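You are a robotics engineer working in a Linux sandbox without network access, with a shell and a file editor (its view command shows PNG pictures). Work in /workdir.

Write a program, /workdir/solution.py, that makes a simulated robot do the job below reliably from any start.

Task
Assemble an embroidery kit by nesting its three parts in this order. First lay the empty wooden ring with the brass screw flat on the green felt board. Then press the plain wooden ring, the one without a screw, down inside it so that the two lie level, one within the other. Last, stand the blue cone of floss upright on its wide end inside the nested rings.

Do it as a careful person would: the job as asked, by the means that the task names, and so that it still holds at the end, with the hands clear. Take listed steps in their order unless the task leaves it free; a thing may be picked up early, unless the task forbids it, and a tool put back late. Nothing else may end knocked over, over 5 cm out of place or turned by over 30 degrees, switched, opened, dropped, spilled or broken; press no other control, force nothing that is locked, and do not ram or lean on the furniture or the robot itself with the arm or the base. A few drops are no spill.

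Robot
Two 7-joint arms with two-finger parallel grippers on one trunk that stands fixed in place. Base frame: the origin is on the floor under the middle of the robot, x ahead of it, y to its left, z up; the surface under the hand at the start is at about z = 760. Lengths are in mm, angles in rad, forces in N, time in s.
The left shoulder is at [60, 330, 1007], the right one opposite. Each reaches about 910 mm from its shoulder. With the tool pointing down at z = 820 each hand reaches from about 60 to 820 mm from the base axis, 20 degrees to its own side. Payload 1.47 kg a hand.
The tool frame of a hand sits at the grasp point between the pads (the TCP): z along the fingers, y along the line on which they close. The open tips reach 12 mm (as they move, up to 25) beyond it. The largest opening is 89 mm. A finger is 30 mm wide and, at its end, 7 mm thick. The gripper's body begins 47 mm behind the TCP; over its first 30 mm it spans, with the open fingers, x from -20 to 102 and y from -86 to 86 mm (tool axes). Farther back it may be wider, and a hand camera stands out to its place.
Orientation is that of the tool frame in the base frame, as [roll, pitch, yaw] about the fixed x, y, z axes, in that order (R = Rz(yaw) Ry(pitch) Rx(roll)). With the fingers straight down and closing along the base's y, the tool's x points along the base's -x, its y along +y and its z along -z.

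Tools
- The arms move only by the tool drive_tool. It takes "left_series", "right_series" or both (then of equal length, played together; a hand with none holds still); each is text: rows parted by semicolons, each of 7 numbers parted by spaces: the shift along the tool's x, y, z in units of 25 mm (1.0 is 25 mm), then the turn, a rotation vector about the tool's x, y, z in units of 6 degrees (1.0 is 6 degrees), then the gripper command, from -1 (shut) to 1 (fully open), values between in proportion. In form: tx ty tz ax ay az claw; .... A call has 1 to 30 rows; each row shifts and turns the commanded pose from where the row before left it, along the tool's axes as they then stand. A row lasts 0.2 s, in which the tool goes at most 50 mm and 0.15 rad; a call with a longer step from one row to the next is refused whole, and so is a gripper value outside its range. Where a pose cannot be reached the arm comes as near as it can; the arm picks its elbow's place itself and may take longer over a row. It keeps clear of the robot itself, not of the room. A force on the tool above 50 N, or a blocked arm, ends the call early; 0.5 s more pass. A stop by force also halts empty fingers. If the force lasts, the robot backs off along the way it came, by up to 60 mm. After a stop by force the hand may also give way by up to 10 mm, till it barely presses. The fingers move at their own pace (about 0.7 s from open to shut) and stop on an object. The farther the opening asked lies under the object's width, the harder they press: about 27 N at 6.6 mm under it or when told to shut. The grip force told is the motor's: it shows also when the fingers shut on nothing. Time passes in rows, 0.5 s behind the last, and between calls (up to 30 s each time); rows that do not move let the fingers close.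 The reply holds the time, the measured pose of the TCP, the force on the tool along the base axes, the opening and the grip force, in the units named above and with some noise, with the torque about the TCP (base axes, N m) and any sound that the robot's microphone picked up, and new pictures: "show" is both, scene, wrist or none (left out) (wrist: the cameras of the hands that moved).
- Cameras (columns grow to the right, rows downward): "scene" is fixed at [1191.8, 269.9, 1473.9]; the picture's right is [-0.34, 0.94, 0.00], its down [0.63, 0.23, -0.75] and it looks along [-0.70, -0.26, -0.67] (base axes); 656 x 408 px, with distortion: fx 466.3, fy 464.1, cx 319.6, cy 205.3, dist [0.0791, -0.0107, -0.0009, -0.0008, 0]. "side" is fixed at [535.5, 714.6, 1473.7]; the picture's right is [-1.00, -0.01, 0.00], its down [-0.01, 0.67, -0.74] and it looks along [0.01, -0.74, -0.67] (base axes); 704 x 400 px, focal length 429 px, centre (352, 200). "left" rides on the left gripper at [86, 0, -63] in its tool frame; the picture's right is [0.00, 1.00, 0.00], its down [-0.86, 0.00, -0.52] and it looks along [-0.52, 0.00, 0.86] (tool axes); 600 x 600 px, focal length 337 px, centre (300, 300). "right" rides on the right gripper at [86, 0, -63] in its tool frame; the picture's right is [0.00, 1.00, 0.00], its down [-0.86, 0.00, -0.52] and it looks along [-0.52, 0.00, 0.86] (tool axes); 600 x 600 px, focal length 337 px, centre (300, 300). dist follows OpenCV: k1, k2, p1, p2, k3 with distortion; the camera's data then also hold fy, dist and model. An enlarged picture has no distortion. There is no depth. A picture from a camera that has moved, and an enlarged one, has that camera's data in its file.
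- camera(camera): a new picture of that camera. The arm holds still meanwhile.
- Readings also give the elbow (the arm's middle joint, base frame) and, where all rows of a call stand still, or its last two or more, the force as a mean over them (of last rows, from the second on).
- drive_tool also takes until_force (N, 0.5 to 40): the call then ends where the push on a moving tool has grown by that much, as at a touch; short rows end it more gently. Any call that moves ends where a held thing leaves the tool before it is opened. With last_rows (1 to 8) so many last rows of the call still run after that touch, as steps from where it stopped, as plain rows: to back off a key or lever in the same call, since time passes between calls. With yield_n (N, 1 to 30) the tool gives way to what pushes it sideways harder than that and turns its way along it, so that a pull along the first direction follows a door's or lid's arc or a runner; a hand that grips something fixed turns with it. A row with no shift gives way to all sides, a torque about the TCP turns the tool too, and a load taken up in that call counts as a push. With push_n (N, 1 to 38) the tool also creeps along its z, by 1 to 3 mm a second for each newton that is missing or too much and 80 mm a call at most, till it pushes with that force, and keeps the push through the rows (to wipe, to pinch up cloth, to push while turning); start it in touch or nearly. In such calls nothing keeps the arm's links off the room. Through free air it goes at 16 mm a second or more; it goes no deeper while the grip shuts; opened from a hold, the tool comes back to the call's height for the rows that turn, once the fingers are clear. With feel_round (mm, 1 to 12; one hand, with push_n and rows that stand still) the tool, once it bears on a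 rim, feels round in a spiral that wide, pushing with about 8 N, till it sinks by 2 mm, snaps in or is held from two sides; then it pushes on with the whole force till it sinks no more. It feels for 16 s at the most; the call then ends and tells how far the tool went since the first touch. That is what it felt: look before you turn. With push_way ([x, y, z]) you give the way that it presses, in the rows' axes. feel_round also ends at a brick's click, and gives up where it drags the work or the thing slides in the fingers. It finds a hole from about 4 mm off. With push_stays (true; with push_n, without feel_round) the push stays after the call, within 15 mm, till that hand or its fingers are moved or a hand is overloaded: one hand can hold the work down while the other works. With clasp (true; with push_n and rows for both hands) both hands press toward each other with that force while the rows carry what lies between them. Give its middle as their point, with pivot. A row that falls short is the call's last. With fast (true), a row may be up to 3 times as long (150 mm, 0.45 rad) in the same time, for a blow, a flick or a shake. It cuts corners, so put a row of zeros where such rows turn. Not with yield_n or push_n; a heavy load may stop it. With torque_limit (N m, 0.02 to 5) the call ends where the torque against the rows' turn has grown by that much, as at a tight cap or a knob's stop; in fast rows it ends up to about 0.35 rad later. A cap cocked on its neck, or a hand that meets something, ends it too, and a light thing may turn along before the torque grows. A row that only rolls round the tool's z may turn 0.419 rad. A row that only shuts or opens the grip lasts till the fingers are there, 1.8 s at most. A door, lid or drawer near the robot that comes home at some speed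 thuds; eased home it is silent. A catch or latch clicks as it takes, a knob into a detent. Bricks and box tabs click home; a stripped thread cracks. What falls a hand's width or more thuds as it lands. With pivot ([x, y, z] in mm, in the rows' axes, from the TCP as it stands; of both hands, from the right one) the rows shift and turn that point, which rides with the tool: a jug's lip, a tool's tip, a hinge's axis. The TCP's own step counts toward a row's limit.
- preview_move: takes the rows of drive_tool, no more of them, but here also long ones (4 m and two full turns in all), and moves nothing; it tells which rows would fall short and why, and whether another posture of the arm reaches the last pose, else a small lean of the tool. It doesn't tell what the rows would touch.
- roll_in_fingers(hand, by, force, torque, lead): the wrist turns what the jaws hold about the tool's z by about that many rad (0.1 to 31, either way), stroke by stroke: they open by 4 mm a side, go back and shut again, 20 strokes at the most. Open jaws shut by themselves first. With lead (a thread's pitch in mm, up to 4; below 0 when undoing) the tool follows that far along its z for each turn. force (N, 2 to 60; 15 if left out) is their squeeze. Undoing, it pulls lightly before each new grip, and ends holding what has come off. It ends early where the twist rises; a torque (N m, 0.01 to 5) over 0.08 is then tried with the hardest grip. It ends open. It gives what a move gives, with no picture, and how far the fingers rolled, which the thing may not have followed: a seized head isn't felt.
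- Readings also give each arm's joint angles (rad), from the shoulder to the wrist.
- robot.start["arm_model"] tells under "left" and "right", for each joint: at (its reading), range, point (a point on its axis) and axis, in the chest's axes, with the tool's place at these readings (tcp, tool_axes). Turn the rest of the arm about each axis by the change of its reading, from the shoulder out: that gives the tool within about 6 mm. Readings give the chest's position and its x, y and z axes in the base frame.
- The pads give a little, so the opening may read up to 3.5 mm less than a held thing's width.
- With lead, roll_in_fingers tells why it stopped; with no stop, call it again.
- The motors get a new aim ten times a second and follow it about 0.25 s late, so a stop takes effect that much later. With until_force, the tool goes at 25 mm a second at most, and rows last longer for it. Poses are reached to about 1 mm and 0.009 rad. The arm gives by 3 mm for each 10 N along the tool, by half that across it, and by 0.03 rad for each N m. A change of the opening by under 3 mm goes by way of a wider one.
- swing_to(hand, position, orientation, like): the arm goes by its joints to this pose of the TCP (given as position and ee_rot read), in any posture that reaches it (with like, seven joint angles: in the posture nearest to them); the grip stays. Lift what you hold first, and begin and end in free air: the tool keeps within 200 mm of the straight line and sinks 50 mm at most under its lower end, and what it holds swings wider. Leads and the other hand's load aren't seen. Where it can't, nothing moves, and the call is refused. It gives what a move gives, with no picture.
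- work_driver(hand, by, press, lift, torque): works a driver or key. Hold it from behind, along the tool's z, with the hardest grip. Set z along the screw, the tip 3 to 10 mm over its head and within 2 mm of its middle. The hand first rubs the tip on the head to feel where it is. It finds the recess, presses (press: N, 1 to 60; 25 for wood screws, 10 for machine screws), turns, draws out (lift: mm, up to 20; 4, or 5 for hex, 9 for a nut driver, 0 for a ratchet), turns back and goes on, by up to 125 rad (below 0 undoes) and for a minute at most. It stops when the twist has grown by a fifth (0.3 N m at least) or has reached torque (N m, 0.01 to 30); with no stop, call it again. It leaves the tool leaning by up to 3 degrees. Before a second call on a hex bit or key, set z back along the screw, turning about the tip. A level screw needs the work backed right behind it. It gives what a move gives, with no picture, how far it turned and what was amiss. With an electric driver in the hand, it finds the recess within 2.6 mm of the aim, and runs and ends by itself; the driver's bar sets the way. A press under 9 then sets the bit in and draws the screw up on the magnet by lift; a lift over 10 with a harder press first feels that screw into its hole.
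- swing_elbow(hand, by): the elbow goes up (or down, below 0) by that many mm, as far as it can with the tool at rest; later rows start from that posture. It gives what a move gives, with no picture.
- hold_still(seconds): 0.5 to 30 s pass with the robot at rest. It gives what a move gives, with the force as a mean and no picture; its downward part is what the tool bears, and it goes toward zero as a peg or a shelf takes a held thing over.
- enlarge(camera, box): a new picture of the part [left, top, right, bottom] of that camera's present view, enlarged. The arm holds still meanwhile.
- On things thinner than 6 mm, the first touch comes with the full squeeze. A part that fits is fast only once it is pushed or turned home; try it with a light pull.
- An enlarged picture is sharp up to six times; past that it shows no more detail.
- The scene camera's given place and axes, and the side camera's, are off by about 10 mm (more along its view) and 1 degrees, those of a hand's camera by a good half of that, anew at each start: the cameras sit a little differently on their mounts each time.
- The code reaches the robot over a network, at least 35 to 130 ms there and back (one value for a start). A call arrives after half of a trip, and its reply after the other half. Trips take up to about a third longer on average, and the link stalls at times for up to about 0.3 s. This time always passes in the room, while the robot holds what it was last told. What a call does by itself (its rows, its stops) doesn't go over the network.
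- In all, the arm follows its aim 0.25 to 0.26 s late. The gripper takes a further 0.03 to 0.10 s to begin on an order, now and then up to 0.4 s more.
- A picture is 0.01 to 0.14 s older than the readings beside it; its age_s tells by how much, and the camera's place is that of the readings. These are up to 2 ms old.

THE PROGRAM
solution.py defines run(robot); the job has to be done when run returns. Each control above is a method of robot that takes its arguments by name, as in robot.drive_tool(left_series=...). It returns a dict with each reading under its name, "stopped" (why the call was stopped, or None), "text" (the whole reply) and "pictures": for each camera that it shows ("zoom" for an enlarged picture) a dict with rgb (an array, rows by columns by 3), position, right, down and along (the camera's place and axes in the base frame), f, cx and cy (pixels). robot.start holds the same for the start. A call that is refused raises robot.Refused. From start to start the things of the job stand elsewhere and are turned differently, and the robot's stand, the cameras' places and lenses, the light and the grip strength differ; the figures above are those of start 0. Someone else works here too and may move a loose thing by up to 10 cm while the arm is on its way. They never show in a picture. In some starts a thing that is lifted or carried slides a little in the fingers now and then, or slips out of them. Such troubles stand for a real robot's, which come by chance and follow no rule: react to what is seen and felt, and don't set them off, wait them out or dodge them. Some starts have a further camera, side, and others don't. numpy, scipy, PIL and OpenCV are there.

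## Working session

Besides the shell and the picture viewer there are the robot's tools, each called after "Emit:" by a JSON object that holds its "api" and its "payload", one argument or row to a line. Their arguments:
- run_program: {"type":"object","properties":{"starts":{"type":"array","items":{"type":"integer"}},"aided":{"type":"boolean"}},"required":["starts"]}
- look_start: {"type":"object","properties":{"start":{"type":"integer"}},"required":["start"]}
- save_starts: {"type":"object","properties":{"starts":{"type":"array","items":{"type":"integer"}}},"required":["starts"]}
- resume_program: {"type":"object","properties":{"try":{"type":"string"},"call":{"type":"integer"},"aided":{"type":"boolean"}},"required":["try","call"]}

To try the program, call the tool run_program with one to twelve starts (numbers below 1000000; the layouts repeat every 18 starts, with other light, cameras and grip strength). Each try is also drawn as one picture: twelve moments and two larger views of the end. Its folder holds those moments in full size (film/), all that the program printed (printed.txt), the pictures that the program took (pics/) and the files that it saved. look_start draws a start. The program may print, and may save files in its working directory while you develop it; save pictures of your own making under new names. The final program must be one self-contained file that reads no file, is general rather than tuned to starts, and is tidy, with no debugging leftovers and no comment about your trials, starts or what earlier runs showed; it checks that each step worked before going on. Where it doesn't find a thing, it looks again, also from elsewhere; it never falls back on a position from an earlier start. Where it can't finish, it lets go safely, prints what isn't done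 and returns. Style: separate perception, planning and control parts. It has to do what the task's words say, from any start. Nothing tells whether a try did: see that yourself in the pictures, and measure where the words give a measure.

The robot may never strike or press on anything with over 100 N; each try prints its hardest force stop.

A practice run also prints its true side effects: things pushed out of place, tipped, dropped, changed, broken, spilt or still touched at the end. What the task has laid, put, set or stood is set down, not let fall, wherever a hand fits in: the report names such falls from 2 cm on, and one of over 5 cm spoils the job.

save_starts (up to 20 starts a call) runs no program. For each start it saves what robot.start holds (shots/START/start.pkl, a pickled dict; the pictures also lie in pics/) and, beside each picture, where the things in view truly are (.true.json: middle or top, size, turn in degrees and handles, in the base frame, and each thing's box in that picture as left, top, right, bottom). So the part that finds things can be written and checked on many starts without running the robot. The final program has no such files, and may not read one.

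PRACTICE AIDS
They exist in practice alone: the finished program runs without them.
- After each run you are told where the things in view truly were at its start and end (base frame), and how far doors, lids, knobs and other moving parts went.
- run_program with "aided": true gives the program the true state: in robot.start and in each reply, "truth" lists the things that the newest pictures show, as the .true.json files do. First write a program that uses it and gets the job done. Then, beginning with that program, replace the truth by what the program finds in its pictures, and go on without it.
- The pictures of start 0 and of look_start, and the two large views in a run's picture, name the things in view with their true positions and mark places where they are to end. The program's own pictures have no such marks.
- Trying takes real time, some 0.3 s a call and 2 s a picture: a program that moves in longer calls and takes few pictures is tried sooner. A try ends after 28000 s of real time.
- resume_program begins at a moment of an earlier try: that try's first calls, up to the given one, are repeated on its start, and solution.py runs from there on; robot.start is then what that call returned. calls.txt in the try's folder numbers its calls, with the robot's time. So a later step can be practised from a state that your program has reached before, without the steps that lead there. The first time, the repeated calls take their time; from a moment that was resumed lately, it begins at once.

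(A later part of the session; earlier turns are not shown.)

Emit:
{"api": "run_program", "payload": {
  "starts": [0,8,15,6],
  "aided": true
}}

```text
start 0: the program ran to its end; ended at 246 s after 147 calls; force stops 0; side effects: none; picture: runs/009_start0/film.png
truly, at the start (base frame, mm): outer hoop ring middle [548.0, 253.0, 765.0], turned -90.0 degrees; felt bead board middle [566.0, 9.0, 764.0], turned 16.0 degrees; inner hoop ring middle [503.0, -310.0, 765.0], turned -10.0 degrees; outer ring top [543.0, 288.0, 760.0], turned -90.0 degrees; floss cone middle [775.0, 360.0, 808.0], turned 7.0 degrees; outer ring half middle [543.0, 331.0, 765.0], turned to 0.0 degrees (shut 0.0, open 3.0); outer ring screw middle [618.0, 281.0, 765.0], turned to 0.0 degrees (shut 0.0, open 2880.0); practice hoop middle [790.0, -248.0, 765.0], turned -70.0 degrees
truly, at the end (base frame, mm): outer hoop ring middle [526.0, -271.0, 765.0], turned -83.0 degrees; felt bead board middle [588.0, 105.0, 764.0], turned 18.0 degrees; inner hoop ring middle [516.0, -237.0, 765.0], turned -14.0 degrees; outer ring top [517.0, -237.0, 760.0], turned -83.0 degrees; floss cone middle [775.0, 360.0, 808.0], turned 7.0 degrees
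truly, parts that move: outer ring half turns from 0 (shut) to 3 (open) degrees: 0 at the start, 0 to 0 on the way, 0 at the end; outer ring screw turns from 0 (shut) to 2880 (open) degrees: 0 at the start, 0 to 0 on the way, 0 at the end; practice hoop screw turns from -360 (shut) to 0 (open) degrees: 0 at the start, 0 to 0 on the way, 0 at the end; hoop thumb screw turns from -360 (shut) to 360 (open) degrees: -0 at the start, -0 to -0 on the way, -0 at the end; winder chuck turns from 0 (shut) to 360 (open) degrees: 0 at the start, 0 to 0 on the way, 0 at the end; winder crank turns from 0 (shut) to 360 (open) degrees: 0 at the start, 0 to 0 on the way, 0 at the end
Setback: the plain ring does not go in
Setback: the ring with the screw cannot be brought to the felt board
Setback: the ring with the screw cannot be brought to the felt board
Setback: the ring with the screw cannot be brought to the felt board
Not done: lay the ring with the screw on the board; press the plain ring level; stand the cone inside the rings

start 8: the program ran to its end; ended at 217 s after 109 calls; force stops 0; side effects: none; picture: runs/009_start8/film.png
truly, at the start (base frame, mm): outer hoop ring middle [447.0, 260.0, 765.0], turned -142.0 degrees; felt bead board middle [708.0, -92.0, 764.0], turned 94.0 degrees; inner hoop ring middle [456.0, -334.0, 765.0], turned -113.0 degrees; outer ring top [472.0, 285.0, 760.0], turned -142.0 degrees; floss cone middle [665.0, 233.0, 808.0], turned 94.0 degrees; outer ring screw middle [512.0, 221.0, 765.0], turned to 0.0 degrees (shut 0.0, open 2880.0); outer ring half middle [506.0, 311.0, 765.0], turned to 0.0 degrees (shut 0.0, open 3.0)
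truly, at the end (base frame, mm): outer hoop ring middle [674.0, -103.0, 773.0], turned -170.0 degrees; felt bead board middle [708.0, -92.0, 764.0], turned 94.0 degrees; inner hoop ring middle [707.0, -92.0, 773.0], turned -116.0 degrees; outer ring top [708.0, -93.0, 768.0], turned -170.0 degrees; floss cone middle [665.0, 233.0, 808.0], turned 94.0 degrees; outer ring half middle [750.0, -85.0, 773.0], turned to 0.0 degrees (shut 0.0, open 3.0); outer ring screw middle [714.0, -168.0, 773.0], turned to 0.0 degrees (shut 0.0, open 2880.0); parked thread middle [779.0, 50.0, 772.0]; parked thread middle [781.0, 50.0, 772.0]; parked thread middle [777.0, 53.0, 772.0]; practice hoop screw middle [817.0, -277.0, 765.0], turned to 0.0 degrees (shut -360.0, open 0.0); practice hoop middle [740.0, -298.0, 765.0], turned -70.0 degrees; parked thread middle [844.0, 67.0, 770.0]; parked thread middle [856.0, 59.0, 769.0]; parked thread middle [845.0, 81.0, 772.0]; tiger embroidery hoop middle [814.0, 101.0, 767.0], turned -90.0 degrees
truly, parts that move: outer ring screw turns from 0 (shut) to 2880 (open) degrees: 0 at the start, 0 to 0 on the way, 0 at the end; outer ring half turns from 0 (shut) to 3 (open) degrees: 0 at the start, 0 to 0 on the way, 0 at the end; winder crank turns from 0 (shut) to 360 (open) degrees: 0 at the start, 0 to 0 on the way, 0 at the end; practice hoop screw turns from -360 (shut) to 0 (open) degrees: 0 at the start, 0 to 0 on the way, 0 at the end; hoop thumb screw turns from -360 (shut) to 360 (open) degrees: -0 at the start, -0 to -0 on the way, -0 at the end; winder chuck turns from 0 (shut) to 360 (open) degrees: 0 at the start, 0 to 0 on the way, 0 at the end
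Setback: the ring with the screw is no longer where it was
Setback: the right hand did not arrive: out of reach
Setback: the right hand did not arrive: out of reach
Setback: the right hand did not arrive: out of reach
CRASH Traceback (most recent call last):
  File "solution.py", line 1457, in run
    try: _run(_Rec(robot))
         ~~~~^^^^^^^^^^^^^
  File "solution.py", line 1409, in run
    job.assemble()
    ~~~~~~~~~~~~^^
  File "solution.py", line 1396, in assemble
    self.make_safe()
    ~~~~~~~~~~~~~~^^
  File "solution.py", line 1382, in make_safe
    hand.rise(self.world.table)
    ~~~~~~~~~^^^^^^^^^^^^^^^^^^
  File "solution.py", line 1022, in rise
    self.move(above(self.aim, table), CARRY_STEP)
    ~~~~~~~~~^^^^^^^^^^^^^^^^^^^^^^^^^^^^^^^^^^^^
  File "solution.py", line 993, in move
    raise Setback(f"the {self.side} hand did not arrive: {stopped or 'out of reach'}")
<run_path>.Setback: the right hand did not arrive: out of reach

start 15: the program ran to its end; ended at 355 s after 220 calls; force stops 0; side effects: none; picture: runs/009_start15/film.png
truly, at the start (base frame, mm): outer hoop ring middle [517.0, 260.0, 765.0], turned 43.0 degrees; felt bead board middle [534.0, -57.0, 764.0], turned -141.0 degrees; inner hoop ring middle [495.0, -306.0, 765.0], turned -133.0 degrees; outer ring top [495.0, 233.0, 760.0], turned 43.0 degrees; floss cone middle [860.0, 395.0, 808.0], turned 143.0 degrees; outer ring screw middle [449.0, 292.0, 765.0], turned to 0.0 degrees (shut 0.0, open 2880.0); outer ring half middle [464.0, 203.0, 765.0], turned to 0.0 degrees (shut 0.0, open 3.0)
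truly, at the end (base frame, mm): outer hoop ring middle [551.0, -129.0, 773.0], turned 25.0 degrees; felt bead board middle [534.0, -57.0, 764.0], turned -141.0 degrees; inner hoop ring middle [496.0, -302.0, 765.0], turned -134.0 degrees; outer ring top [521.0, -148.0, 766.0], turned 25.0 degrees; floss cone middle [860.0, 395.0, 808.0], turned 143.0 degrees
truly, parts that move: outer ring screw turns from 0 (shut) to 2880 (open) degrees: 0 at the start, 0 to 0 on the way, 0 at the end; outer ring half turns from 0 (shut) to 3 (open) degrees: 0 at the start, 0 to 0 on the way, 0 at the end; hoop thumb screw turns from -360 (shut) to 360 (open) degrees: -0 at the start, -0 to -0 on the way, -0 at the end; winder chuck turns from 0 (shut) to 360 (open) degrees: 0 at the start, 0 to 0 on the way, 0 at the end
Setback: the plain ring does not go in
Setback: the ring with the screw is no longer where it was
Setback: the plain ring does not go in
Setback: the ring with the screw is no longer where it was
Not done: lay the ring with the screw on the board; put the plain ring inside it; press the plain ring level; stand the cone inside the rings

start 6: the program ran to its end; ended at 279 s after 146 calls; force stops 0; side effects: none; picture: runs/009_start6/film.png
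truly, at the start (base frame, mm): outer hoop ring middle [625.0, 296.0, 765.0], turned 159.0 degrees; felt bead board middle [555.0, 32.0, 764.0], turned 89.0 degrees; inner hoop ring middle [483.0, -380.0, 765.0], turned -87.0 degrees; outer ring top [659.0, 288.0, 760.0], turned 159.0 degrees; floss cone middle [764.0, 331.0, 808.0], turned 169.0 degrees; outer ring screw middle [626.0, 220.0, 765.0], turned to 0.0 degrees (shut 0.0, open 2880.0); outer ring half middle [700.0, 272.0, 765.0], turned to 0.0 degrees (shut 0.0, open 3.0); practice hoop middle [790.0, -298.0, 765.0], turned -70.0 degrees
truly, at the end (base frame, mm): outer hoop ring middle [522.0, 38.0, 773.0], turned 161.0 degrees; felt bead board middle [555.0, 32.0, 764.0], turned 89.0 degrees; inner hoop ring middle [556.0, 31.0, 773.0], turned -89.0 degrees; outer ring top [557.0, 32.0, 768.0], turned 161.0 degrees; floss cone middle [557.0, 29.0, 816.0], turned 142.0 degrees
truly, parts that move: outer ring screw turns from 0 (shut) to 2880 (open) degrees: 0 at the start, 0 to 0 on the way, 0 at the end; outer ring half turns from 0 (shut) to 3 (open) degrees: 0 at the start, 0 to 0 on the way, 0 at the end; hoop thumb screw turns from -360 (shut) to 360 (open) degrees: -0 at the start, -0 to -0 on the way, -0 at the end; winder chuck turns from 0 (shut) to 360 (open) degrees: 0 at the start, 0 to 0 on the way, 0 at the end; winder crank turns from 0 (shut) to 360 (open) degrees: 0 at the start, 0 to 0 on the way, 0 at the end; practice hoop screw turns from -360 (shut) to 0 (open) degrees: 0 at the start, 0 to 0 on the way, 0 at the end
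Setback: the ring with the screw has left the fingers
The kit is assembled.
```

```bash
cd /workdir; for s in 0 8; do echo == $s; cat runs/009_start$s/notes.txt | cut -c1-300 | awk '!/preview/ || c++<4' | grep -v '^ '; done
```

```text
== 0
[12] lower left True [532.7  29.6 792.4] tips 768.0
[16] solve_mount [224.02 -20.03 113.38] [ 16.77  52.48 -32.59] board [597.69 -24.44 760.     0.     0.    -0.5 ] misfit 7.04 [160, 139, 116]
[24] lower left True [549.9 123.1 792.4] tips 768.0
[28] solve_mount [-1.51  1.81 -6.01] [-0.21  0.09  0.03] board [587.82 105.19 760.     0.     0.     0.31] misfit 0.12 [110, 153, 158]
[31] survey ['felt (587.6 106.0 760.0 s0.000)'] screw None {'B': [588, 105, 764], 'I': [503, -310, 765], 'O': [543, 288, 760], 'C': [775, 360, 808]}
[34] survey ['felt (587.9 105.4 760.0 s0.000)', 'ring (542.7 288.9 764.3 s0.005)'] screw 356 {'B': [588, 105, 764], 'I': [503, -310, 765], 'O': [543, 288, 760], 'C': [775, 360, 808]}
[37] survey ['felt (587.9 105.4 760.0 s0.000)', 'ring (542.7 288.9 764.3 s0.005)', 'blue (774.4 359.0 760.0 s0.000)'] screw 356 {'B': [588, 105, 764], 'I': [503, -310, 765], 'O': [543, 288, 760], 'C': [775, 360, 808]}
[40] survey ['felt (588.4 105.5 760.0 s0.000)', 'ring (543.1 288.7 765.0 s0.001)', 'blue (774.4 359.0 760.0 s0.000)'] screw 0.0 {'B': [588, 105, 764], 'I': [503, -310, 765], 'O': [543, 288, 760], 'C': [775, 360, 808]}
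[41] plan left ring with the screw (array([482.7 , 319.58, 787.37,   0.  ,   0.  ,   1.1 ]), 2, array([525.74, 131.69, 795.35,  -0.  ,   0.  ,   1.18]))
[46] lower left False [482.6 319.8 787. ] tips 761.8
[47] open_to left 5.4
[49] check_grip (544.5 290.3 801.0 s0.008) off [  1.58 -66.94 -23.34] axis [-0.    0.01  1.  ] gap 5.4
[51] check_grip (587.4 108.5 801.9 s0.014) off [  1.05 -66.52 -22.07] axis [ 0.01 -0.    1.  ] gap 5.4
[54] lower left True [527.  129.6 795. ] tips 770.2
[59] survey ['felt (587.9 105.3 760.0 s0.000)', 'blue (774.4 359.0 760.0 s0.000)', 'ring (589.0 104.9 773.3 s0.004)'] screw 2 {'B': [588, 105, 764], 'I': [503, -310, 765], 'O': [589, 104, 768], 'C': [775, 360, 808]}
[69] solve_mount [-1.29 -5.82  3.65] [ 0.28  0.66 -0.26] board [588.14 104.49 760.     0.     0.     0.3 ] misfit 0.11 [151, 138, 133]
[72] survey ['felt (588.1 104.5 760.0 s0.000)', 'blue (774.4 359.0 760.0 s0.000)', 'ring (589.0 104.9 773.3 s0.004)', 'plain(503.4 -310.4 764.9 s0.003)'] screw 2 {'B': [588, 105, 764], 'I': [503, -310, 765], 'O': [589, 104, 768], 'C': [775, 360, 808]}
[73] plan right plain ring (array([ 440.85, -307.09,  790.44,    0.  ,    0.  ,   -1.62]), 2, array([526.37, 104.85, 798.35,   0.  ,  -0.  ,  -1.57]))
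[78] lower right False [ 441.1 -307.3  789.5] tips 764.3
[79] open_to right 6.1
[81] check_grip (503.0 -311.8 801.9 s0.004) off [  0.54  62.21 -24.53] axis [-0. -0.  1.] gap 6.1
[85] check_grip (589.1 104.0 807.8 s0.005) off [  0.68  62.12 -24.46] axis [-0. -0.  1.] gap 6.1
[87] lower right True [527.7 103.9 802.6] tips 777.7
[88] try_insertion False outer (589.6 103.3 772.6 s0.004) held (589.6 103.2 777.6 s0.005) {'B': [588, 105, 764], 'I': [589, 104, 778], 'O': [589, 104, 768], 'C': [775, 360, 808]}
[91] check_grip (590.5 102.5 808.1 s0.004) off [  0.81  62.18 -24.35] axis [-0. -0.  1.] gap 6.1
[93] lower right True [527.3 104.1 802.9] tips 778.0
[94] try_insertion False outer (589.5 103.3 772.6 s0.003) held (589.5 103.3 778.6 s0.004) {'B': [588, 105, 764], 'I': [589, 104, 779], 'O': [589, 104, 768], 'C': [775, 360, 808]}
[97] check_grip (589.9 103.3 808.1 s0.008) off [  0.7   61.95 -24.49] axis [-0. -0.  1.] gap 6.1
[99] lower right True [527.5 104.2 802.9] tips 778.0
[100] try_insertion False outer (589.7 103.3 772.7 s0.004) held (589.5 103.6 778.4 s0.004) {'B': [588, 105, 764], 'I': [589, 104, 779], 'O': [589, 104, 768], 'C': [775, 360, 808]}
[103] check_grip (590.2 103.0 806.6 s0.007) off [  0.76  61.87 -24.45] axis [-0. -0.  1.] gap 6.1
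[105] lower right True [527.6 104.9 802.8] tips 777.9
[106] try_insertion False outer (589.5 103.3 772.9 s0.003) held (589.4 104.4 778.1 s0.007) {'B': [588, 105, 764], 'I': [589, 105, 778, 1], 'O': [589, 104, 768], 'C': [775, 360, 808]}
[106] Setback: the plain ring does not go in
[109] lower right True [ 441.9 -306.7  797.4] tips 772.5
[114] survey ['felt (588.1 104.5 760.0 s0.000)', 'blue (774.4 359.0 760.0 s0.000)', 'ring (517.9 -237.2 764.8 s0.001)', 'plain(503.9 -310.3 771.9 s0.110)'] screw 4 {'B': [588, 105, 764], 'I': [504, -310, 772, 6], 'O': [517, -237, 760], 'C': [775, 360, 808]}
[115] plan right plain ring (array([ 441.41, -306.92,  796.23,    0.  ,    0.  ,   -1.62]), 2, array([ 456.27, -228.58,  798.2 ,   -0.02,   -0.11,   -1.66]))
[120] lower right False [ 441.3 -308.3  796. ] tips 770.8
[121] open_to right 6.1
[123] check_grip (503.1 -311.2 808.0 s0.105) off [  0.44  61.91 -24.29] axis [ 0.1  -0.02  0.99] gap 6.1
[127] check_grip (518.7 -237.2 807.2 s0.002) off [  0.15  62.5  -24.31] axis [ 0.1  -0.02  0.99] gap 6.1
[130] lower right True [ 455.6 -228.8  795.7] tips 770.8
[131] try_insertion True outer (517.5 -237.4 764.6 s0.003) held (517.1 -237.3 770.3 s0.002) {'B': [588, 105, 764], 'I': [516, -237, 771], 'O': [517, -237, 760], 'C': [775, 360, 808]}
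[137] survey ['felt (588.1 104.5 760.0 s0.000)', 'blue (774.4 359.0 760.0 s0.000)', 'ring (516.9 -237.9 764.7 s0.013)', 'plain(516.7 -237.1 764.7 s0.003)'] screw 4 {'B': [588, 105, 764], 'I': [516, -237, 765], 'O': [517, -237, 760], 'C': [775, 360, 808]}
[140] survey ['felt (588.1 104.5 760.0 s0.000)', 'blue (774.4 359.0 760.0 s0.000)', 'ring (516.6 -237.8 765.0 s0.012)', 'plain(516.3 -237.0 765.0 s0.007)'] screw 4 {'B': [588, 105, 764], 'I': [516, -237, 765], 'O': [517, -237, 760], 'C': [775, 360, 808]}
[140] plan right ring with the screw None
[140] Setback: the ring with the screw cannot be brought to the felt board
[143] survey ['felt (588.1 104.5 760.0 s0.000)', 'blue (774.4 359.0 760.0 s0.000)', 'ring (516.9 -237.7 764.9 s0.011)', 'plain(516.7 -237.0 764.8 s0.001)'] screw 4 {'B': [588, 105, 764], 'I': [516, -237, 765], 'O': [517, -237, 760], 'C': [775, 360, 808]}
[143] plan right ring with the screw None
[143] Setback: the ring with the screw cannot be brought to the felt board
[146] survey ['felt (588.1 104.5 760.0 s0.000)', 'blue (774.4 359.0 760.0 s0.000)', 'ring (516.6 -237.6 764.7 s0.010)', 'plain(516.3 -236.9 764.7 s0.004)'] screw 4 {'B': [588, 105, 764], 'I': [516, -237, 765], 'O': [517, -237, 760], 'C': [775, 360, 808]}
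[146] plan right ring with the screw None
[146] Setback: the ring with the screw cannot be brought to the felt board
[147] Not done: lay the ring with the screw on the board; press the plain ring level; stand the cone inside the rings
[147] cpu 54
== 8
[12] lower right True [ 663.8 -112.7  792.5] tips 768.1
[16] solve_mount [-7.3  -3.35 -4.89] [ 0.1   0.51 -0.42] board [708.51 -92.56 760.1    0.     0.     1.64] misfit 0.16 [147, 142, 151]
[19] survey ['felt (708.2 -92.4 760.1 s0.000)'] screw None {'B': [708, -92, 764], 'I': [456, -334, 765], 'O': [472, 285, 760], 'C': [665, 233, 808]}
[29] solve_mount [-0.09  5.49 -6.9 ] [-0.15 -0.27 -0.34] board [707.88 -92.29 760.1    0.     0.     1.64] misfit 0.19 [160, 146, 149]
[32] survey ['felt (707.9 -92.3 760.1 s0.000)', 'blue (665.5 231.9 760.1 s0.000)'] screw None {'B': [708, -92, 764], 'I': [456, -334, 765], 'O': [472, 285, 760], 'C': [665, 233, 808]}
[36] survey ['felt (707.9 -92.3 760.1 s0.000)', 'blue (665.5 231.9 760.1 s0.000)', 'ring (472.4 284.4 766.2 s0.002)'] screw 306 {'B': [708, -92, 764], 'I': [456, -334, 765], 'O': [472, 285, 760], 'C': [665, 233, 808]}
[37] plan right ring with the screw (array([422.14, 238.81, 788.54,   0.  ,   0.  ,  -3.98]), 2, array([ 655.93, -135.92,  795.45,    0.  ,   -0.  ,   -4.01]))
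[40] Setback: the ring with the screw is no longer where it was
[44] survey ['felt (707.9 -92.3 760.1 s0.000)', 'blue (665.5 231.9 760.1 s0.000)', 'ring (546.7 321.2 764.8 s0.007)'] screw 290 {'B': [708, -92, 764], 'I': [456, -334, 765], 'O': [546, 322, 760], 'C': [665, 233, 808]}
[48] survey ['felt (707.9 -92.3 760.1 s0.000)', 'blue (665.5 231.9 760.1 s0.000)', 'ring (546.0 322.0 765.4 s0.002)'] screw 286 {'B': [708, -92, 764], 'I': [456, -334, 765], 'O': [546, 322, 760], 'C': [665, 233, 808]}
[49] plan left ring with the screw (array([479.8 , 337.05, 787.75,   0.  ,   0.  ,   1.35]), 3, array([645.21, -66.32, 795.45,   0.  ,   0.  ,   1.18]))
[54] lower left False [479.6 337.4 787.1] tips 761.9
[55] open_to left 5.7
[57] check_grip (544.6 322.7 800.1 s0.019) off [  0.34 -66.94 -23.81] axis [-0.01  0.01  1.  ] gap 5.7
[60] check_grip (704.1 -92.7 799.6 s0.004) off [ -0.65 -66.03 -22.32] axis [-0.01  0.    1.  ] gap 5.7
[63] lower left True [646.3 -66.7 795.5] tips 770.7
[68] survey ['felt (707.3 -92.2 760.1 s0.000)', 'blue (665.5 231.9 760.1 s0.000)', 'ring (707.3 -92.7 773.7 s0.003)'] screw 276 {'B': [708, -92, 764], 'I': [456, -334, 765], 'O': [708, -93, 768], 'C': [665, 233, 808]}
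[72] survey ['felt (707.3 -92.2 760.1 s0.000)', 'blue (665.5 231.9 760.1 s0.000)', 'ring (707.3 -92.7 773.7 s0.003)', 'plain(456.3 -334.6 766.0 s0.003)'] screw 276 {'B': [708, -92, 764], 'I': [456, -334, 765], 'O': [708, -93, 768], 'C': [665, 233, 808]}
[73] plan right plain ring (array([ 402.34, -366.34,  791.34,    0.  ,    0.  ,   -4.18]), 2, array([ 652.4 , -122.88,  798.45,    0.  ,   -0.  ,   -4.21]))
[78] lower right False [ 404.4 -366.1  790.5] tips 765.3
[79] open_to right 6.0
[81] check_grip (459.1 -335.1 801.3 s0.008) off [ -0.84 -62.89 -25.79] axis [-0. -0.  1.] gap 6.0
[85] check_grip (707.5 -93.5 809.1 s0.014) off [ -1.57 -62.21 -24.09] axis [ 0.   -0.01  1.  ] gap 6.0
[90] lower right True [ 653.3 -121.4  802.9] tips 778.0
[91] try_insertion True outer (709.3 -93.5 773.7 s0.006) held (708.9 -93.0 779.4 s0.006) {'B': [708, -92, 764], 'I': [708, -92, 778], 'O': [708, -93, 768], 'C': [665, 233, 808]}
[97] survey ['felt (708.2 -92.4 760.1 s0.000)', 'blue (665.5 231.9 760.1 s0.000)', 'ring (707.9 -93.2 774.5 s0.010)', 'plain(707.5 -92.7 774.4 s0.011)'] screw 276 {'B': [708, -92, 764], 'I': [707, -92, 773], 'O': [708, -93, 768], 'C': [665, 233, 808]}
[100] survey ['felt (708.4 -92.4 760.1 s0.000)', 'blue (665.5 231.9 760.1 s0.000)', 'ring (708.1 -93.2 774.6 s0.009)', 'plain(707.7 -92.8 774.5 s0.010)'] screw 276 {'B': [708, -92, 764], 'I': [707, -92, 773], 'O': [708, -93, 768], 'C': [665, 233, 808]}
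[101] open_to right 0.0
[103] lower right False [ 680.6 -149.9  802.2] tips 777.8
[105] Setback: the right hand did not arrive: out of reach
[107] Setback: the right hand did not arrive: out of reach
[108] Setback: the right hand did not arrive: out of reach
[109] CRASH Traceback (most recent call last):
<run_path>.Setback: the right hand did not arrive: out of reach

[109] cpu 47
```

```bash
cd /workdir; for s in 15 6; do echo == $s; cat runs/009_start$s/notes.txt | cut -c1-300 | awk '!/preview/ || c++<4'; done
```

```text
== 15
[12] lower right True [498.6 -81.  792.3] tips 767.9
[16] solve_mount [-0.17  0.32  0.76] [ 0.37  0.92 -0.09] board [534.42 -56.83 759.9    0.     0.     0.67] misfit 0.26 [160, 149, 155]
[19] survey ['felt (534.3 -56.6 759.9 s0.000)'] screw None {'B': [534, -57, 764], 'I': [495, -306, 765], 'O': [495, 233, 760], 'C': [860, 395, 808]}
[29] solve_mount [ 3.99 -1.92 -1.07] [0.3  0.43 0.09] board [534.27 -57.12 759.9    0.     0.     0.69] misfit 0.17 [160, 149, 150]
[32] survey ['felt (534.3 -57.1 759.9 s0.000)', 'blue (858.9 392.1 759.9 s0.000)'] screw None {'B': [534, -57, 764], 'I': [495, -306, 765], 'O': [495, 233, 760], 'C': [860, 395, 808]}
[35] survey ['felt (534.3 -57.1 759.9 s0.000)', 'blue (858.9 392.1 759.9 s0.000)', 'ring (495.2 232.7 765.2 s0.001)'] screw 132 {'B': [534, -57, 764], 'I': [495, -306, 765], 'O': [495, 233, 760], 'C': [860, 395, 808]}
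[36] plan left ring with the screw (array([427.53, 227.49, 787.56,   0.  ,   0.  ,   1.65]), 2, array([466.43, -57.51, 795.25,   0.  ,  -0.  ,   1.58]))
[41] lower left False [426.8 227.3 787.5] tips 762.3
[42] open_to left 5.2
[44] check_grip (494.2 232.5 801.0 s0.004) off [  0.07 -66.89 -22.58] axis [-0.    0.01  1.  ] gap 5.2
[46] check_grip (532.4 -56.9 800.3 s0.003) off [  0.02 -66.67 -22.11] axis [0. 0. 1.] gap 5.2
[49] lower left True [467.6 -57.  795.5] tips 770.7
[54] survey ['felt (534.2 -57.5 759.9 s0.000)', 'blue (858.9 392.1 759.9 s0.000)', 'ring (534.6 -57.0 773.6 s0.006)'] screw 126 {'B': [534, -57, 764], 'I': [495, -306, 765], 'O': [534, -57, 768], 'C': [860, 395, 808]}
[58] survey ['felt (534.2 -57.5 759.9 s0.000)', 'blue (858.9 392.1 759.9 s0.000)', 'ring (534.6 -57.0 773.6 s0.006)', 'plain(495.5 -306.0 765.1 s0.002)'] screw 126 {'B': [534, -57, 764], 'I': [495, -306, 765], 'O': [534, -57, 768], 'C': [860, 395, 808]}
[59] plan right plain ring (array([ 434.72, -291.24,  790.37,    0.  ,    0.  ,   -1.81]), 2, array([472.93, -46.72, 798.25,  -0.  ,  -0.  ,  -1.74]))
[64] lower right False [ 435.5 -291.7  790.9] tips 765.7
[65] open_to right 5.9
[67] check_grip (496.3 -307.5 799.7 s0.006) off [  0.28  63.02 -26.05] axis [-0.  0.  1.] gap 5.9
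[71] check_grip (533.1 -57.4 807.2 s0.006) off [  0.56  62.5  -26.27] axis [-0.    0.01  1.  ] gap 5.9
[76] lower right True [473.1 -46.4 803. ] tips 778.2
[77] try_insertion False outer (535.3 -57.3 772.4 s0.005) held (534.8 -57.0 777.0 s0.005) {'B': [534, -57, 764], 'I': [534, -56, 777], 'O': [534, -57, 768], 'C': [860, 395, 808]}
[80] check_grip (535.6 -57.5 808.5 s0.005) off [  0.49  62.88 -26.  ] axis [-0.    0.01  1.  ] gap 5.9
[85] lower right True [473.4 -46.2 803. ] tips 778.2
[86] try_insertion False outer (535.7 -57.4 772.7 s0.006) held (535.6 -56.9 777.7 s0.003) {'B': [534, -57, 764], 'I': [535, -57, 778], 'O': [534, -57, 768], 'C': [860, 395, 808]}
[89] check_grip (535.0 -57.4 807.3 s0.007) off [  0.4   62.67 -26.51] axis [-0.    0.01  1.  ] gap 5.9
[94] lower right True [473.4 -46.4 802.9] tips 778.1
[95] try_insertion False outer (535.3 -57.3 772.4 s0.004) held (535.4 -56.9 776.9 s0.001) {'B': [534, -57, 764], 'I': [535, -57, 777], 'O': [534, -57, 768], 'C': [860, 395, 808]}
[98] check_grip (535.5 -56.8 808.3 s0.001) off [  0.44  62.56 -26.01] axis [-0.    0.01  1.  ] gap 5.9
[102] lower right True [472.9 -47.2 803.1] tips 778.3
[103] try_insertion False outer (535.6 -57.3 772.9 s0.006) held (534.8 -57.7 777.6 s0.001) {'B': [534, -57, 764], 'I': [534, -58, 777], 'O': [534, -57, 768], 'C': [860, 395, 808]}
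[103] Setback: the plain ring does not go in
[106] lower right True [ 435.  -290.8  790.7] tips 765.9
[111] survey ['felt (534.2 -57.5 759.9 s0.000)', 'blue (858.9 392.1 759.9 s0.000)', 'ring (526.5 -146.6 770.5 s0.001)', 'plain(496.9 -304.9 765.0 s0.001)'] screw None {'B': [534, -57, 764], 'I': [495, -306, 765], 'O': [521, -147, 766], 'C': [860, 395, 808]}
[112] plan right plain ring (array([ 436.03, -290.28,  790.25,    0.  ,    0.  ,   -1.81]), 2, array([ 466.96, -127.43,  798.25,   -0.  ,   -0.  ,   -1.88]))
[117] lower right False [ 435.  -291.1  789.8] tips 764.6
[118] open_to right 5.9
[120] check_grip (496.5 -306.0 801.8 s0.005) off [  0.07  62.95 -25.17] axis [-0.    0.01  1.  ] gap 5.9
[124] check_grip (527.1 -147.7 808.4 s0.004) off [  0.42  62.57 -25.33] axis [-0.    0.01  1.  ] gap 5.9
[124] Setback: the ring with the screw is no longer where it was
[127] lower right True [ 436.2 -289.8  789.2] tips 764.4
[132] survey ['felt (536.5 -57.0 759.9 s0.000)', 'blue (858.9 392.1 759.9 s0.000)', 'ring (522.0 -146.7 771.0 s0.085)', 'plain(494.2 -303.2 765.5 s0.003)'] screw 120 {'B': [534, -57, 764], 'I': [496, -304, 765], 'O': [521, -147, 766], 'C': [860, 395, 808]}
[133] plan right ring with the screw (array([ 454.58, -139.09,  792.15,    0.  ,    0.  ,   -1.68]), 2, array([470.31, -43.96, 795.17,  -0.02,  -0.08,  -1.74]))
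[138] lower right False [ 455.5 -139.3  791.5] tips 766.3
[139] open_to right 5.4
[141] check_grip (521.9 -145.9 799.2 s0.084) off [  0.05  68.09 -21.34] axis [ 0.08 -0.02  1.  ] gap 5.4
[143] check_grip (536.4 -57.3 800.0 s0.011) off [  0.33  68.01 -21.47] axis [ 0.08 -0.01  1.  ] gap 5.4
[146] lower right True [468.8 -44.2 795.1] tips 770.3
[151] survey ['felt (534.9 -56.5 759.9 s0.000)', 'blue (858.9 392.1 759.9 s0.000)', 'plain(494.2 -303.2 765.5 s0.003)', 'ring (534.9 -56.6 773.0 s0.003)'] screw 116 {'B': [534, -57, 764], 'I': [496, -304, 765], 'O': [534, -57, 768], 'C': [860, 395, 808]}
[154] survey ['felt (534.9 -56.5 759.9 s0.000)', 'blue (858.9 392.1 759.9 s0.000)', 'plain(496.8 -303.6 764.8 s0.001)', 'ring (534.9 -56.6 773.0 s0.003)'] screw 116 {'B': [534, -57, 764], 'I': [496, -304, 765], 'O': [534, -57, 768], 'C': [860, 395, 808]}
[155] plan right plain ring (array([ 435.85, -289.18,  790.2 ,    0.  ,    0.  ,   -1.8 ]), 2, array([473.08, -46.36, 798.25,   0.  ,  -0.  ,  -1.73]))
[160] lower right False [ 436.  -291.1  789.8] tips 764.6
[161] open_to right 6.1
[163] check_grip (498.1 -305.2 801.8 s0.006) off [  0.09  62.42 -25.75] axis [-0.    0.01  1.  ] gap 6.1
[167] check_grip (534.2 -57.6 808.2 s0.007) off [ -0.41  62.85 -25.52] axis [-0.01  0.01  1.  ] gap 6.1
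[169] lower right True [471.8 -47.7 807.4] tips 782.5
[170] try_insertion False outer (535.2 -57.5 772.8 s0.005) held (534.1 -57.7 782.5 s0.006) {'B': [534, -57, 764], 'I': [533, -58, 783], 'O': [534, -57, 768], 'C': [860, 395, 808]}
[173] check_grip (535.1 -57.5 808.6 s0.002) off [ -0.17  62.84 -25.65] axis [-0.    0.01  1.  ] gap 6.1
[177] lower right True [472.  -47.2 803.1] tips 778.2
[178] try_insertion False outer (534.7 -57.6 772.6 s0.005) held (534.4 -57.3 778.3 s0.001) {'B': [534, -57, 764], 'I': [533, -57, 778], 'O': [534, -57, 768], 'C': [860, 395, 808]}
[181] check_grip (536.1 -58.3 807.4 s0.002) off [ -0.11  62.51 -26.2 ] axis [-0.    0.01  1.  ] gap 6.1
[186] lower right True [473.5 -46.9 803. ] tips 778.1
[187] try_insertion False outer (534.5 -57.7 772.3 s0.006) held (535.6 -57.0 777.7 s0.002) {'B': [534, -57, 764], 'I': [535, -57, 782, 3], 'O': [534, -57, 768], 'C': [860, 395, 808]}
[190] check_grip (534.3 -58.6 810.2 s0.040) off [  0.08  62.85 -22.95] axis [-0.   -0.04  1.  ] gap 6.1
[192] lower right True [473.6 -48.2 802.5] tips 777.6
[193] try_insertion False outer (534.8 -57.8 772.7 s0.005) held (534.8 -58.5 777.4 s0.002) {'B': [534, -57, 764], 'I': [534, -58, 778], 'O': [534, -57, 768], 'C': [860, 395, 808]}
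[193] Setback: the plain ring does not go in
[196] lower right True [ 438.  -289.3  789.9] tips 765.0
[201] survey ['felt (534.9 -56.5 759.9 s0.000)', 'blue (858.9 392.1 759.9 s0.000)', 'ring (525.4 -148.3 770.5 s0.002)', 'plain(497.6 -302.5 764.9 s0.002)'] screw None {'B': [534, -57, 764], 'I': [497, -303, 765], 'O': [521, -148, 766], 'C': [860, 395, 808]}
[202] plan right plain ring (array([ 436.66, -288.21,  790.15,    0.  ,    0.  ,   -1.8 ]), 2, array([ 465.88, -128.92,  798.25,   -0.  ,   -0.  ,   -1.89]))
[207] lower right False [ 437.4 -289.5  789.2] tips 764.0
[208] open_to right 6.0
[210] check_grip (499.6 -303.1 802.2 s0.006) off [ -0.3   62.68 -24.47] axis [-0.01  0.    1.  ] gap 6.0
[214] check_grip (525.8 -148.6 808.0 s0.002) off [ -0.37  62.58 -24.41] axis [-0.01  0.    1.  ] gap 6.0
[214] Setback: the ring with the screw is no longer where it was
[217] lower right True [ 436.2 -288.4  788.8] tips 763.9
[220] Not done: lay the ring with the screw on the board; put the plain ring inside it; press the plain ring level; stand the cone inside the rings
[220] cpu 52
== 6
[12] lower left True [523.8  63.  792.3] tips 767.9
[16] solve_mount [12.02 -3.46 16.89] [ 0.15  0.15 -0.33] board [555.56  31.43 759.9    0.     0.     1.55] misfit 0.13 [160, 142, 149]
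[19] survey ['felt (555.8 31.6 759.9 s0.000)'] screw None {'B': [555, 32, 764], 'I': [483, -380, 765], 'O': [659, 288, 760], 'C': [764, 331, 808]}
[22] survey ['felt (555.8 31.6 759.9 s0.000)', 'ring (659.5 287.7 765.0 s0.005)', 'blue (765.2 330.6 759.9 s0.000)'] screw 4 {'B': [555, 32, 764], 'I': [483, -380, 765], 'O': [659, 288, 760], 'C': [764, 331, 808]}
[25] survey ['felt (555.8 31.6 759.9 s0.000)', 'ring (659.4 287.3 764.8 s0.006)', 'blue (759.1 337.0 777.3 s2.455)'] screw 246 {'B': [555, 32, 764], 'I': [483, -380, 765], 'O': [659, 288, 760], 'C': [764, 331, 808]}
[26] plan left ring with the screw (array([592.25, 297.07, 787.22,   0.  ,   0.  ,  -1.72]), 2, array([489.64,  46.67, 795.25,   0.  ,  -0.01,  -1.79]))
[31] lower left False [592.5 297.7 786.7] tips 761.5
[32] open_to left 5.5
[34] check_grip (659.2 286.6 801.2 s0.003) off [  0.61  68.13 -21.6 ] axis [-0.  0.  1.] gap 5.5
[35] STOPPED stopped in row 9 (left hand): the held thing left the tool; the commanded pose is now the measured one
[35] Setback: the ring with the screw has left the fingers
[40] survey ['felt (555.3 30.8 759.9 s0.000)', 'blue (759.1 337.0 777.3 s2.455)', 'ring (637.9 251.9 765.1 s0.002)'] screw 248 {'B': [555, 32, 764], 'I': [483, -380, 765], 'O': [637, 252, 760], 'C': [764, 331, 808]}
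[43] survey ['felt (555.3 30.8 759.9 s0.000)', 'blue (748.9 337.1 788.9 s2.109)', 'ring (637.4 251.8 764.7 s0.004)'] screw 250 {'B': [555, 32, 764], 'I': [483, -380, 765], 'O': [637, 252, 760], 'C': [764, 331, 808]}
[44] plan left ring with the screw (array([571.04, 265.79, 787.19,   0.  ,   0.  ,  -1.78]), 2, array([489.15,  46.  , 795.25,   0.  ,  -0.  ,  -1.79]))
[49] lower left False [570.6 266.5 785.8] tips 760.6
[50] open_to left 5.6
[52] check_grip (637.0 251.5 802.7 s0.003) off [  0.69  67.91 -20.94] axis [-0.01  0.    1.  ] gap 5.6
[54] check_grip (555.8 29.7 802.6 s0.013) off [  0.59  68.05 -21.1 ] axis [-0. -0.  1.] gap 5.6
[57] lower left True [490.9  46.3 793.9] tips 769.1
[62] survey ['felt (555.6 31.6 759.9 s0.000)', 'blue (748.9 337.1 788.9 s2.109)', 'ring (556.9 31.0 773.0 s0.001)'] screw 248 {'B': [555, 32, 764], 'I': [483, -380, 765], 'O': [556, 32, 768], 'C': [764, 331, 808]}
[72] solve_mount [ 8.38 -0.75 -1.09] [-0.19 -0.15 -0.36] board [554.83  31.14 759.9    0.     0.     1.56] misfit 0.10 [143, 156, 137]
[75] survey ['felt (554.8 31.1 759.9 s0.000)', 'blue (748.9 337.1 788.9 s2.109)', 'ring (556.9 31.0 773.0 s0.001)', 'plain(482.5 -381.3 765.2 s0.003)'] screw 248 {'B': [555, 32, 764], 'I': [483, -380, 765], 'O': [556, 32, 768], 'C': [764, 331, 808]}
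[76] plan right plain ring (array([ 421.35, -368.11,  790.6 ,    0.  ,    0.  ,   -1.78]), 2, array([496.25,  46.52, 798.25,   0.  ,  -0.  ,  -1.82]))
[81] lower right False [ 422.1 -368.1  789.7] tips 764.5
[82] open_to right 6.1
[84] check_grip (483.3 -382.3 802.2 s0.003) off [  0.77  62.78 -24.61] axis [0. 0. 1.] gap 6.1
[88] check_grip (555.7 30.4 807.0 s0.004) off [  1.32  62.24 -24.5 ] axis [0. 0. 1.] gap 6.1
[93] lower right True [495.8  46.3 802.6] tips 777.7
[94] try_insertion False outer (556.3 30.0 773.4 s0.002) held (555.8 29.6 778.1 s0.004) {'B': [555, 32, 764], 'I': [555, 31, 778], 'O': [556, 32, 768], 'C': [764, 331, 808]}
[97] check_grip (557.3 30.0 807.5 s0.002) off [  0.71  62.59 -25.12] axis [0.   0.01 1.  ] gap 6.1
[99] lower right True [497.5  47.1 803.1] tips 778.2
[100] try_insertion True outer (556.7 30.3 773.1 s0.003) held (558.1 30.8 778.5 s0.002) {'B': [555, 32, 764], 'I': [558, 32, 778], 'O': [557, 32, 768], 'C': [764, 331, 808]}
[106] survey ['felt (554.8 31.1 759.9 s0.000)', 'blue (748.9 337.1 788.9 s2.109)', 'ring (556.2 30.6 773.5 s0.003)', 'plain(555.5 30.9 774.3 s0.007)'] screw 248 {'B': [555, 32, 764], 'I': [556, 32, 773], 'O': [556, 32, 768], 'C': [764, 331, 808]}
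[110] survey ['felt (555.5 31.8 759.9 s0.000)', 'blue (748.9 337.1 788.9 s2.109)', 'ring (556.9 31.3 772.9 s0.000)', 'plain(556.3 31.5 773.8 s0.006)'] screw 248 {'B': [555, 32, 764], 'I': [556, 32, 773], 'O': [556, 32, 768], 'C': [764, 331, 808]}
[111] open_to left 0.0
[113] lower left False [531.7 -26.8 802.4] tips 778.0
[116] lower left False [620.8  31.3 802. ] tips 777.6
[119] lower left True [529.9  89.9 802.4] tips 778.0
[124] survey ['felt (555.7 31.8 759.9 s0.000)', 'blue (748.9 337.1 788.9 s2.109)', 'ring (557.3 31.1 773.0 s0.001)', 'plain(556.6 31.4 773.9 s0.006)'] screw 248 {'B': [555, 32, 764], 'I': [556, 31, 773], 'O': [557, 32, 768], 'C': [764, 331, 808]}
[127] survey ['felt (555.7 31.8 759.9 s0.000)', 'blue (765.0 331.2 759.9 s0.000)', 'ring (557.3 31.1 773.0 s0.001)', 'plain(556.6 31.4 773.9 s0.006)'] screw 248 {'B': [555, 32, 764], 'I': [556, 31, 773], 'O': [557, 32, 768], 'C': [764, 331, 808]}
[128] plan left blue cone (array([765.04, 331.24, 823.9 ,   0.  ,  -0.3 ,  -0.52]), 2, array([556.59,  31.35, 831.9 ,  -0.  ,  -0.3 ,  -1.01]))
[132] lower left False [764.6 331.  824.7] tips 812.2
[133] open_to left 40.7
[135] check_grip (765.0 331.6 793.9 s0.000) off [-20.12   0.62 -62.91] axis [0.3  0.   0.96] gap 40.7
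[137] check_grip (557.6 32.5 795.2 s0.005) off [-20.97   0.67 -61.71] axis [0.3  0.   0.95] gap 40.7
[140] lower left True [557.2  28.9 832.9] tips 809.2
[145] survey ['felt (555.9 31.9 759.9 s0.000)', 'ring (557.7 31.2 773.2 s0.008)', 'plain(556.4 31.6 774.3 s0.012)', 'blue (557.7 30.7 767.9 s0.000)'] screw 288 {'B': [555, 32, 764], 'I': [556, 31, 773], 'O': [557, 32, 768], 'C': [557, 29, 816]}
[146] The kit is assembled.
[146] cpu 57
```

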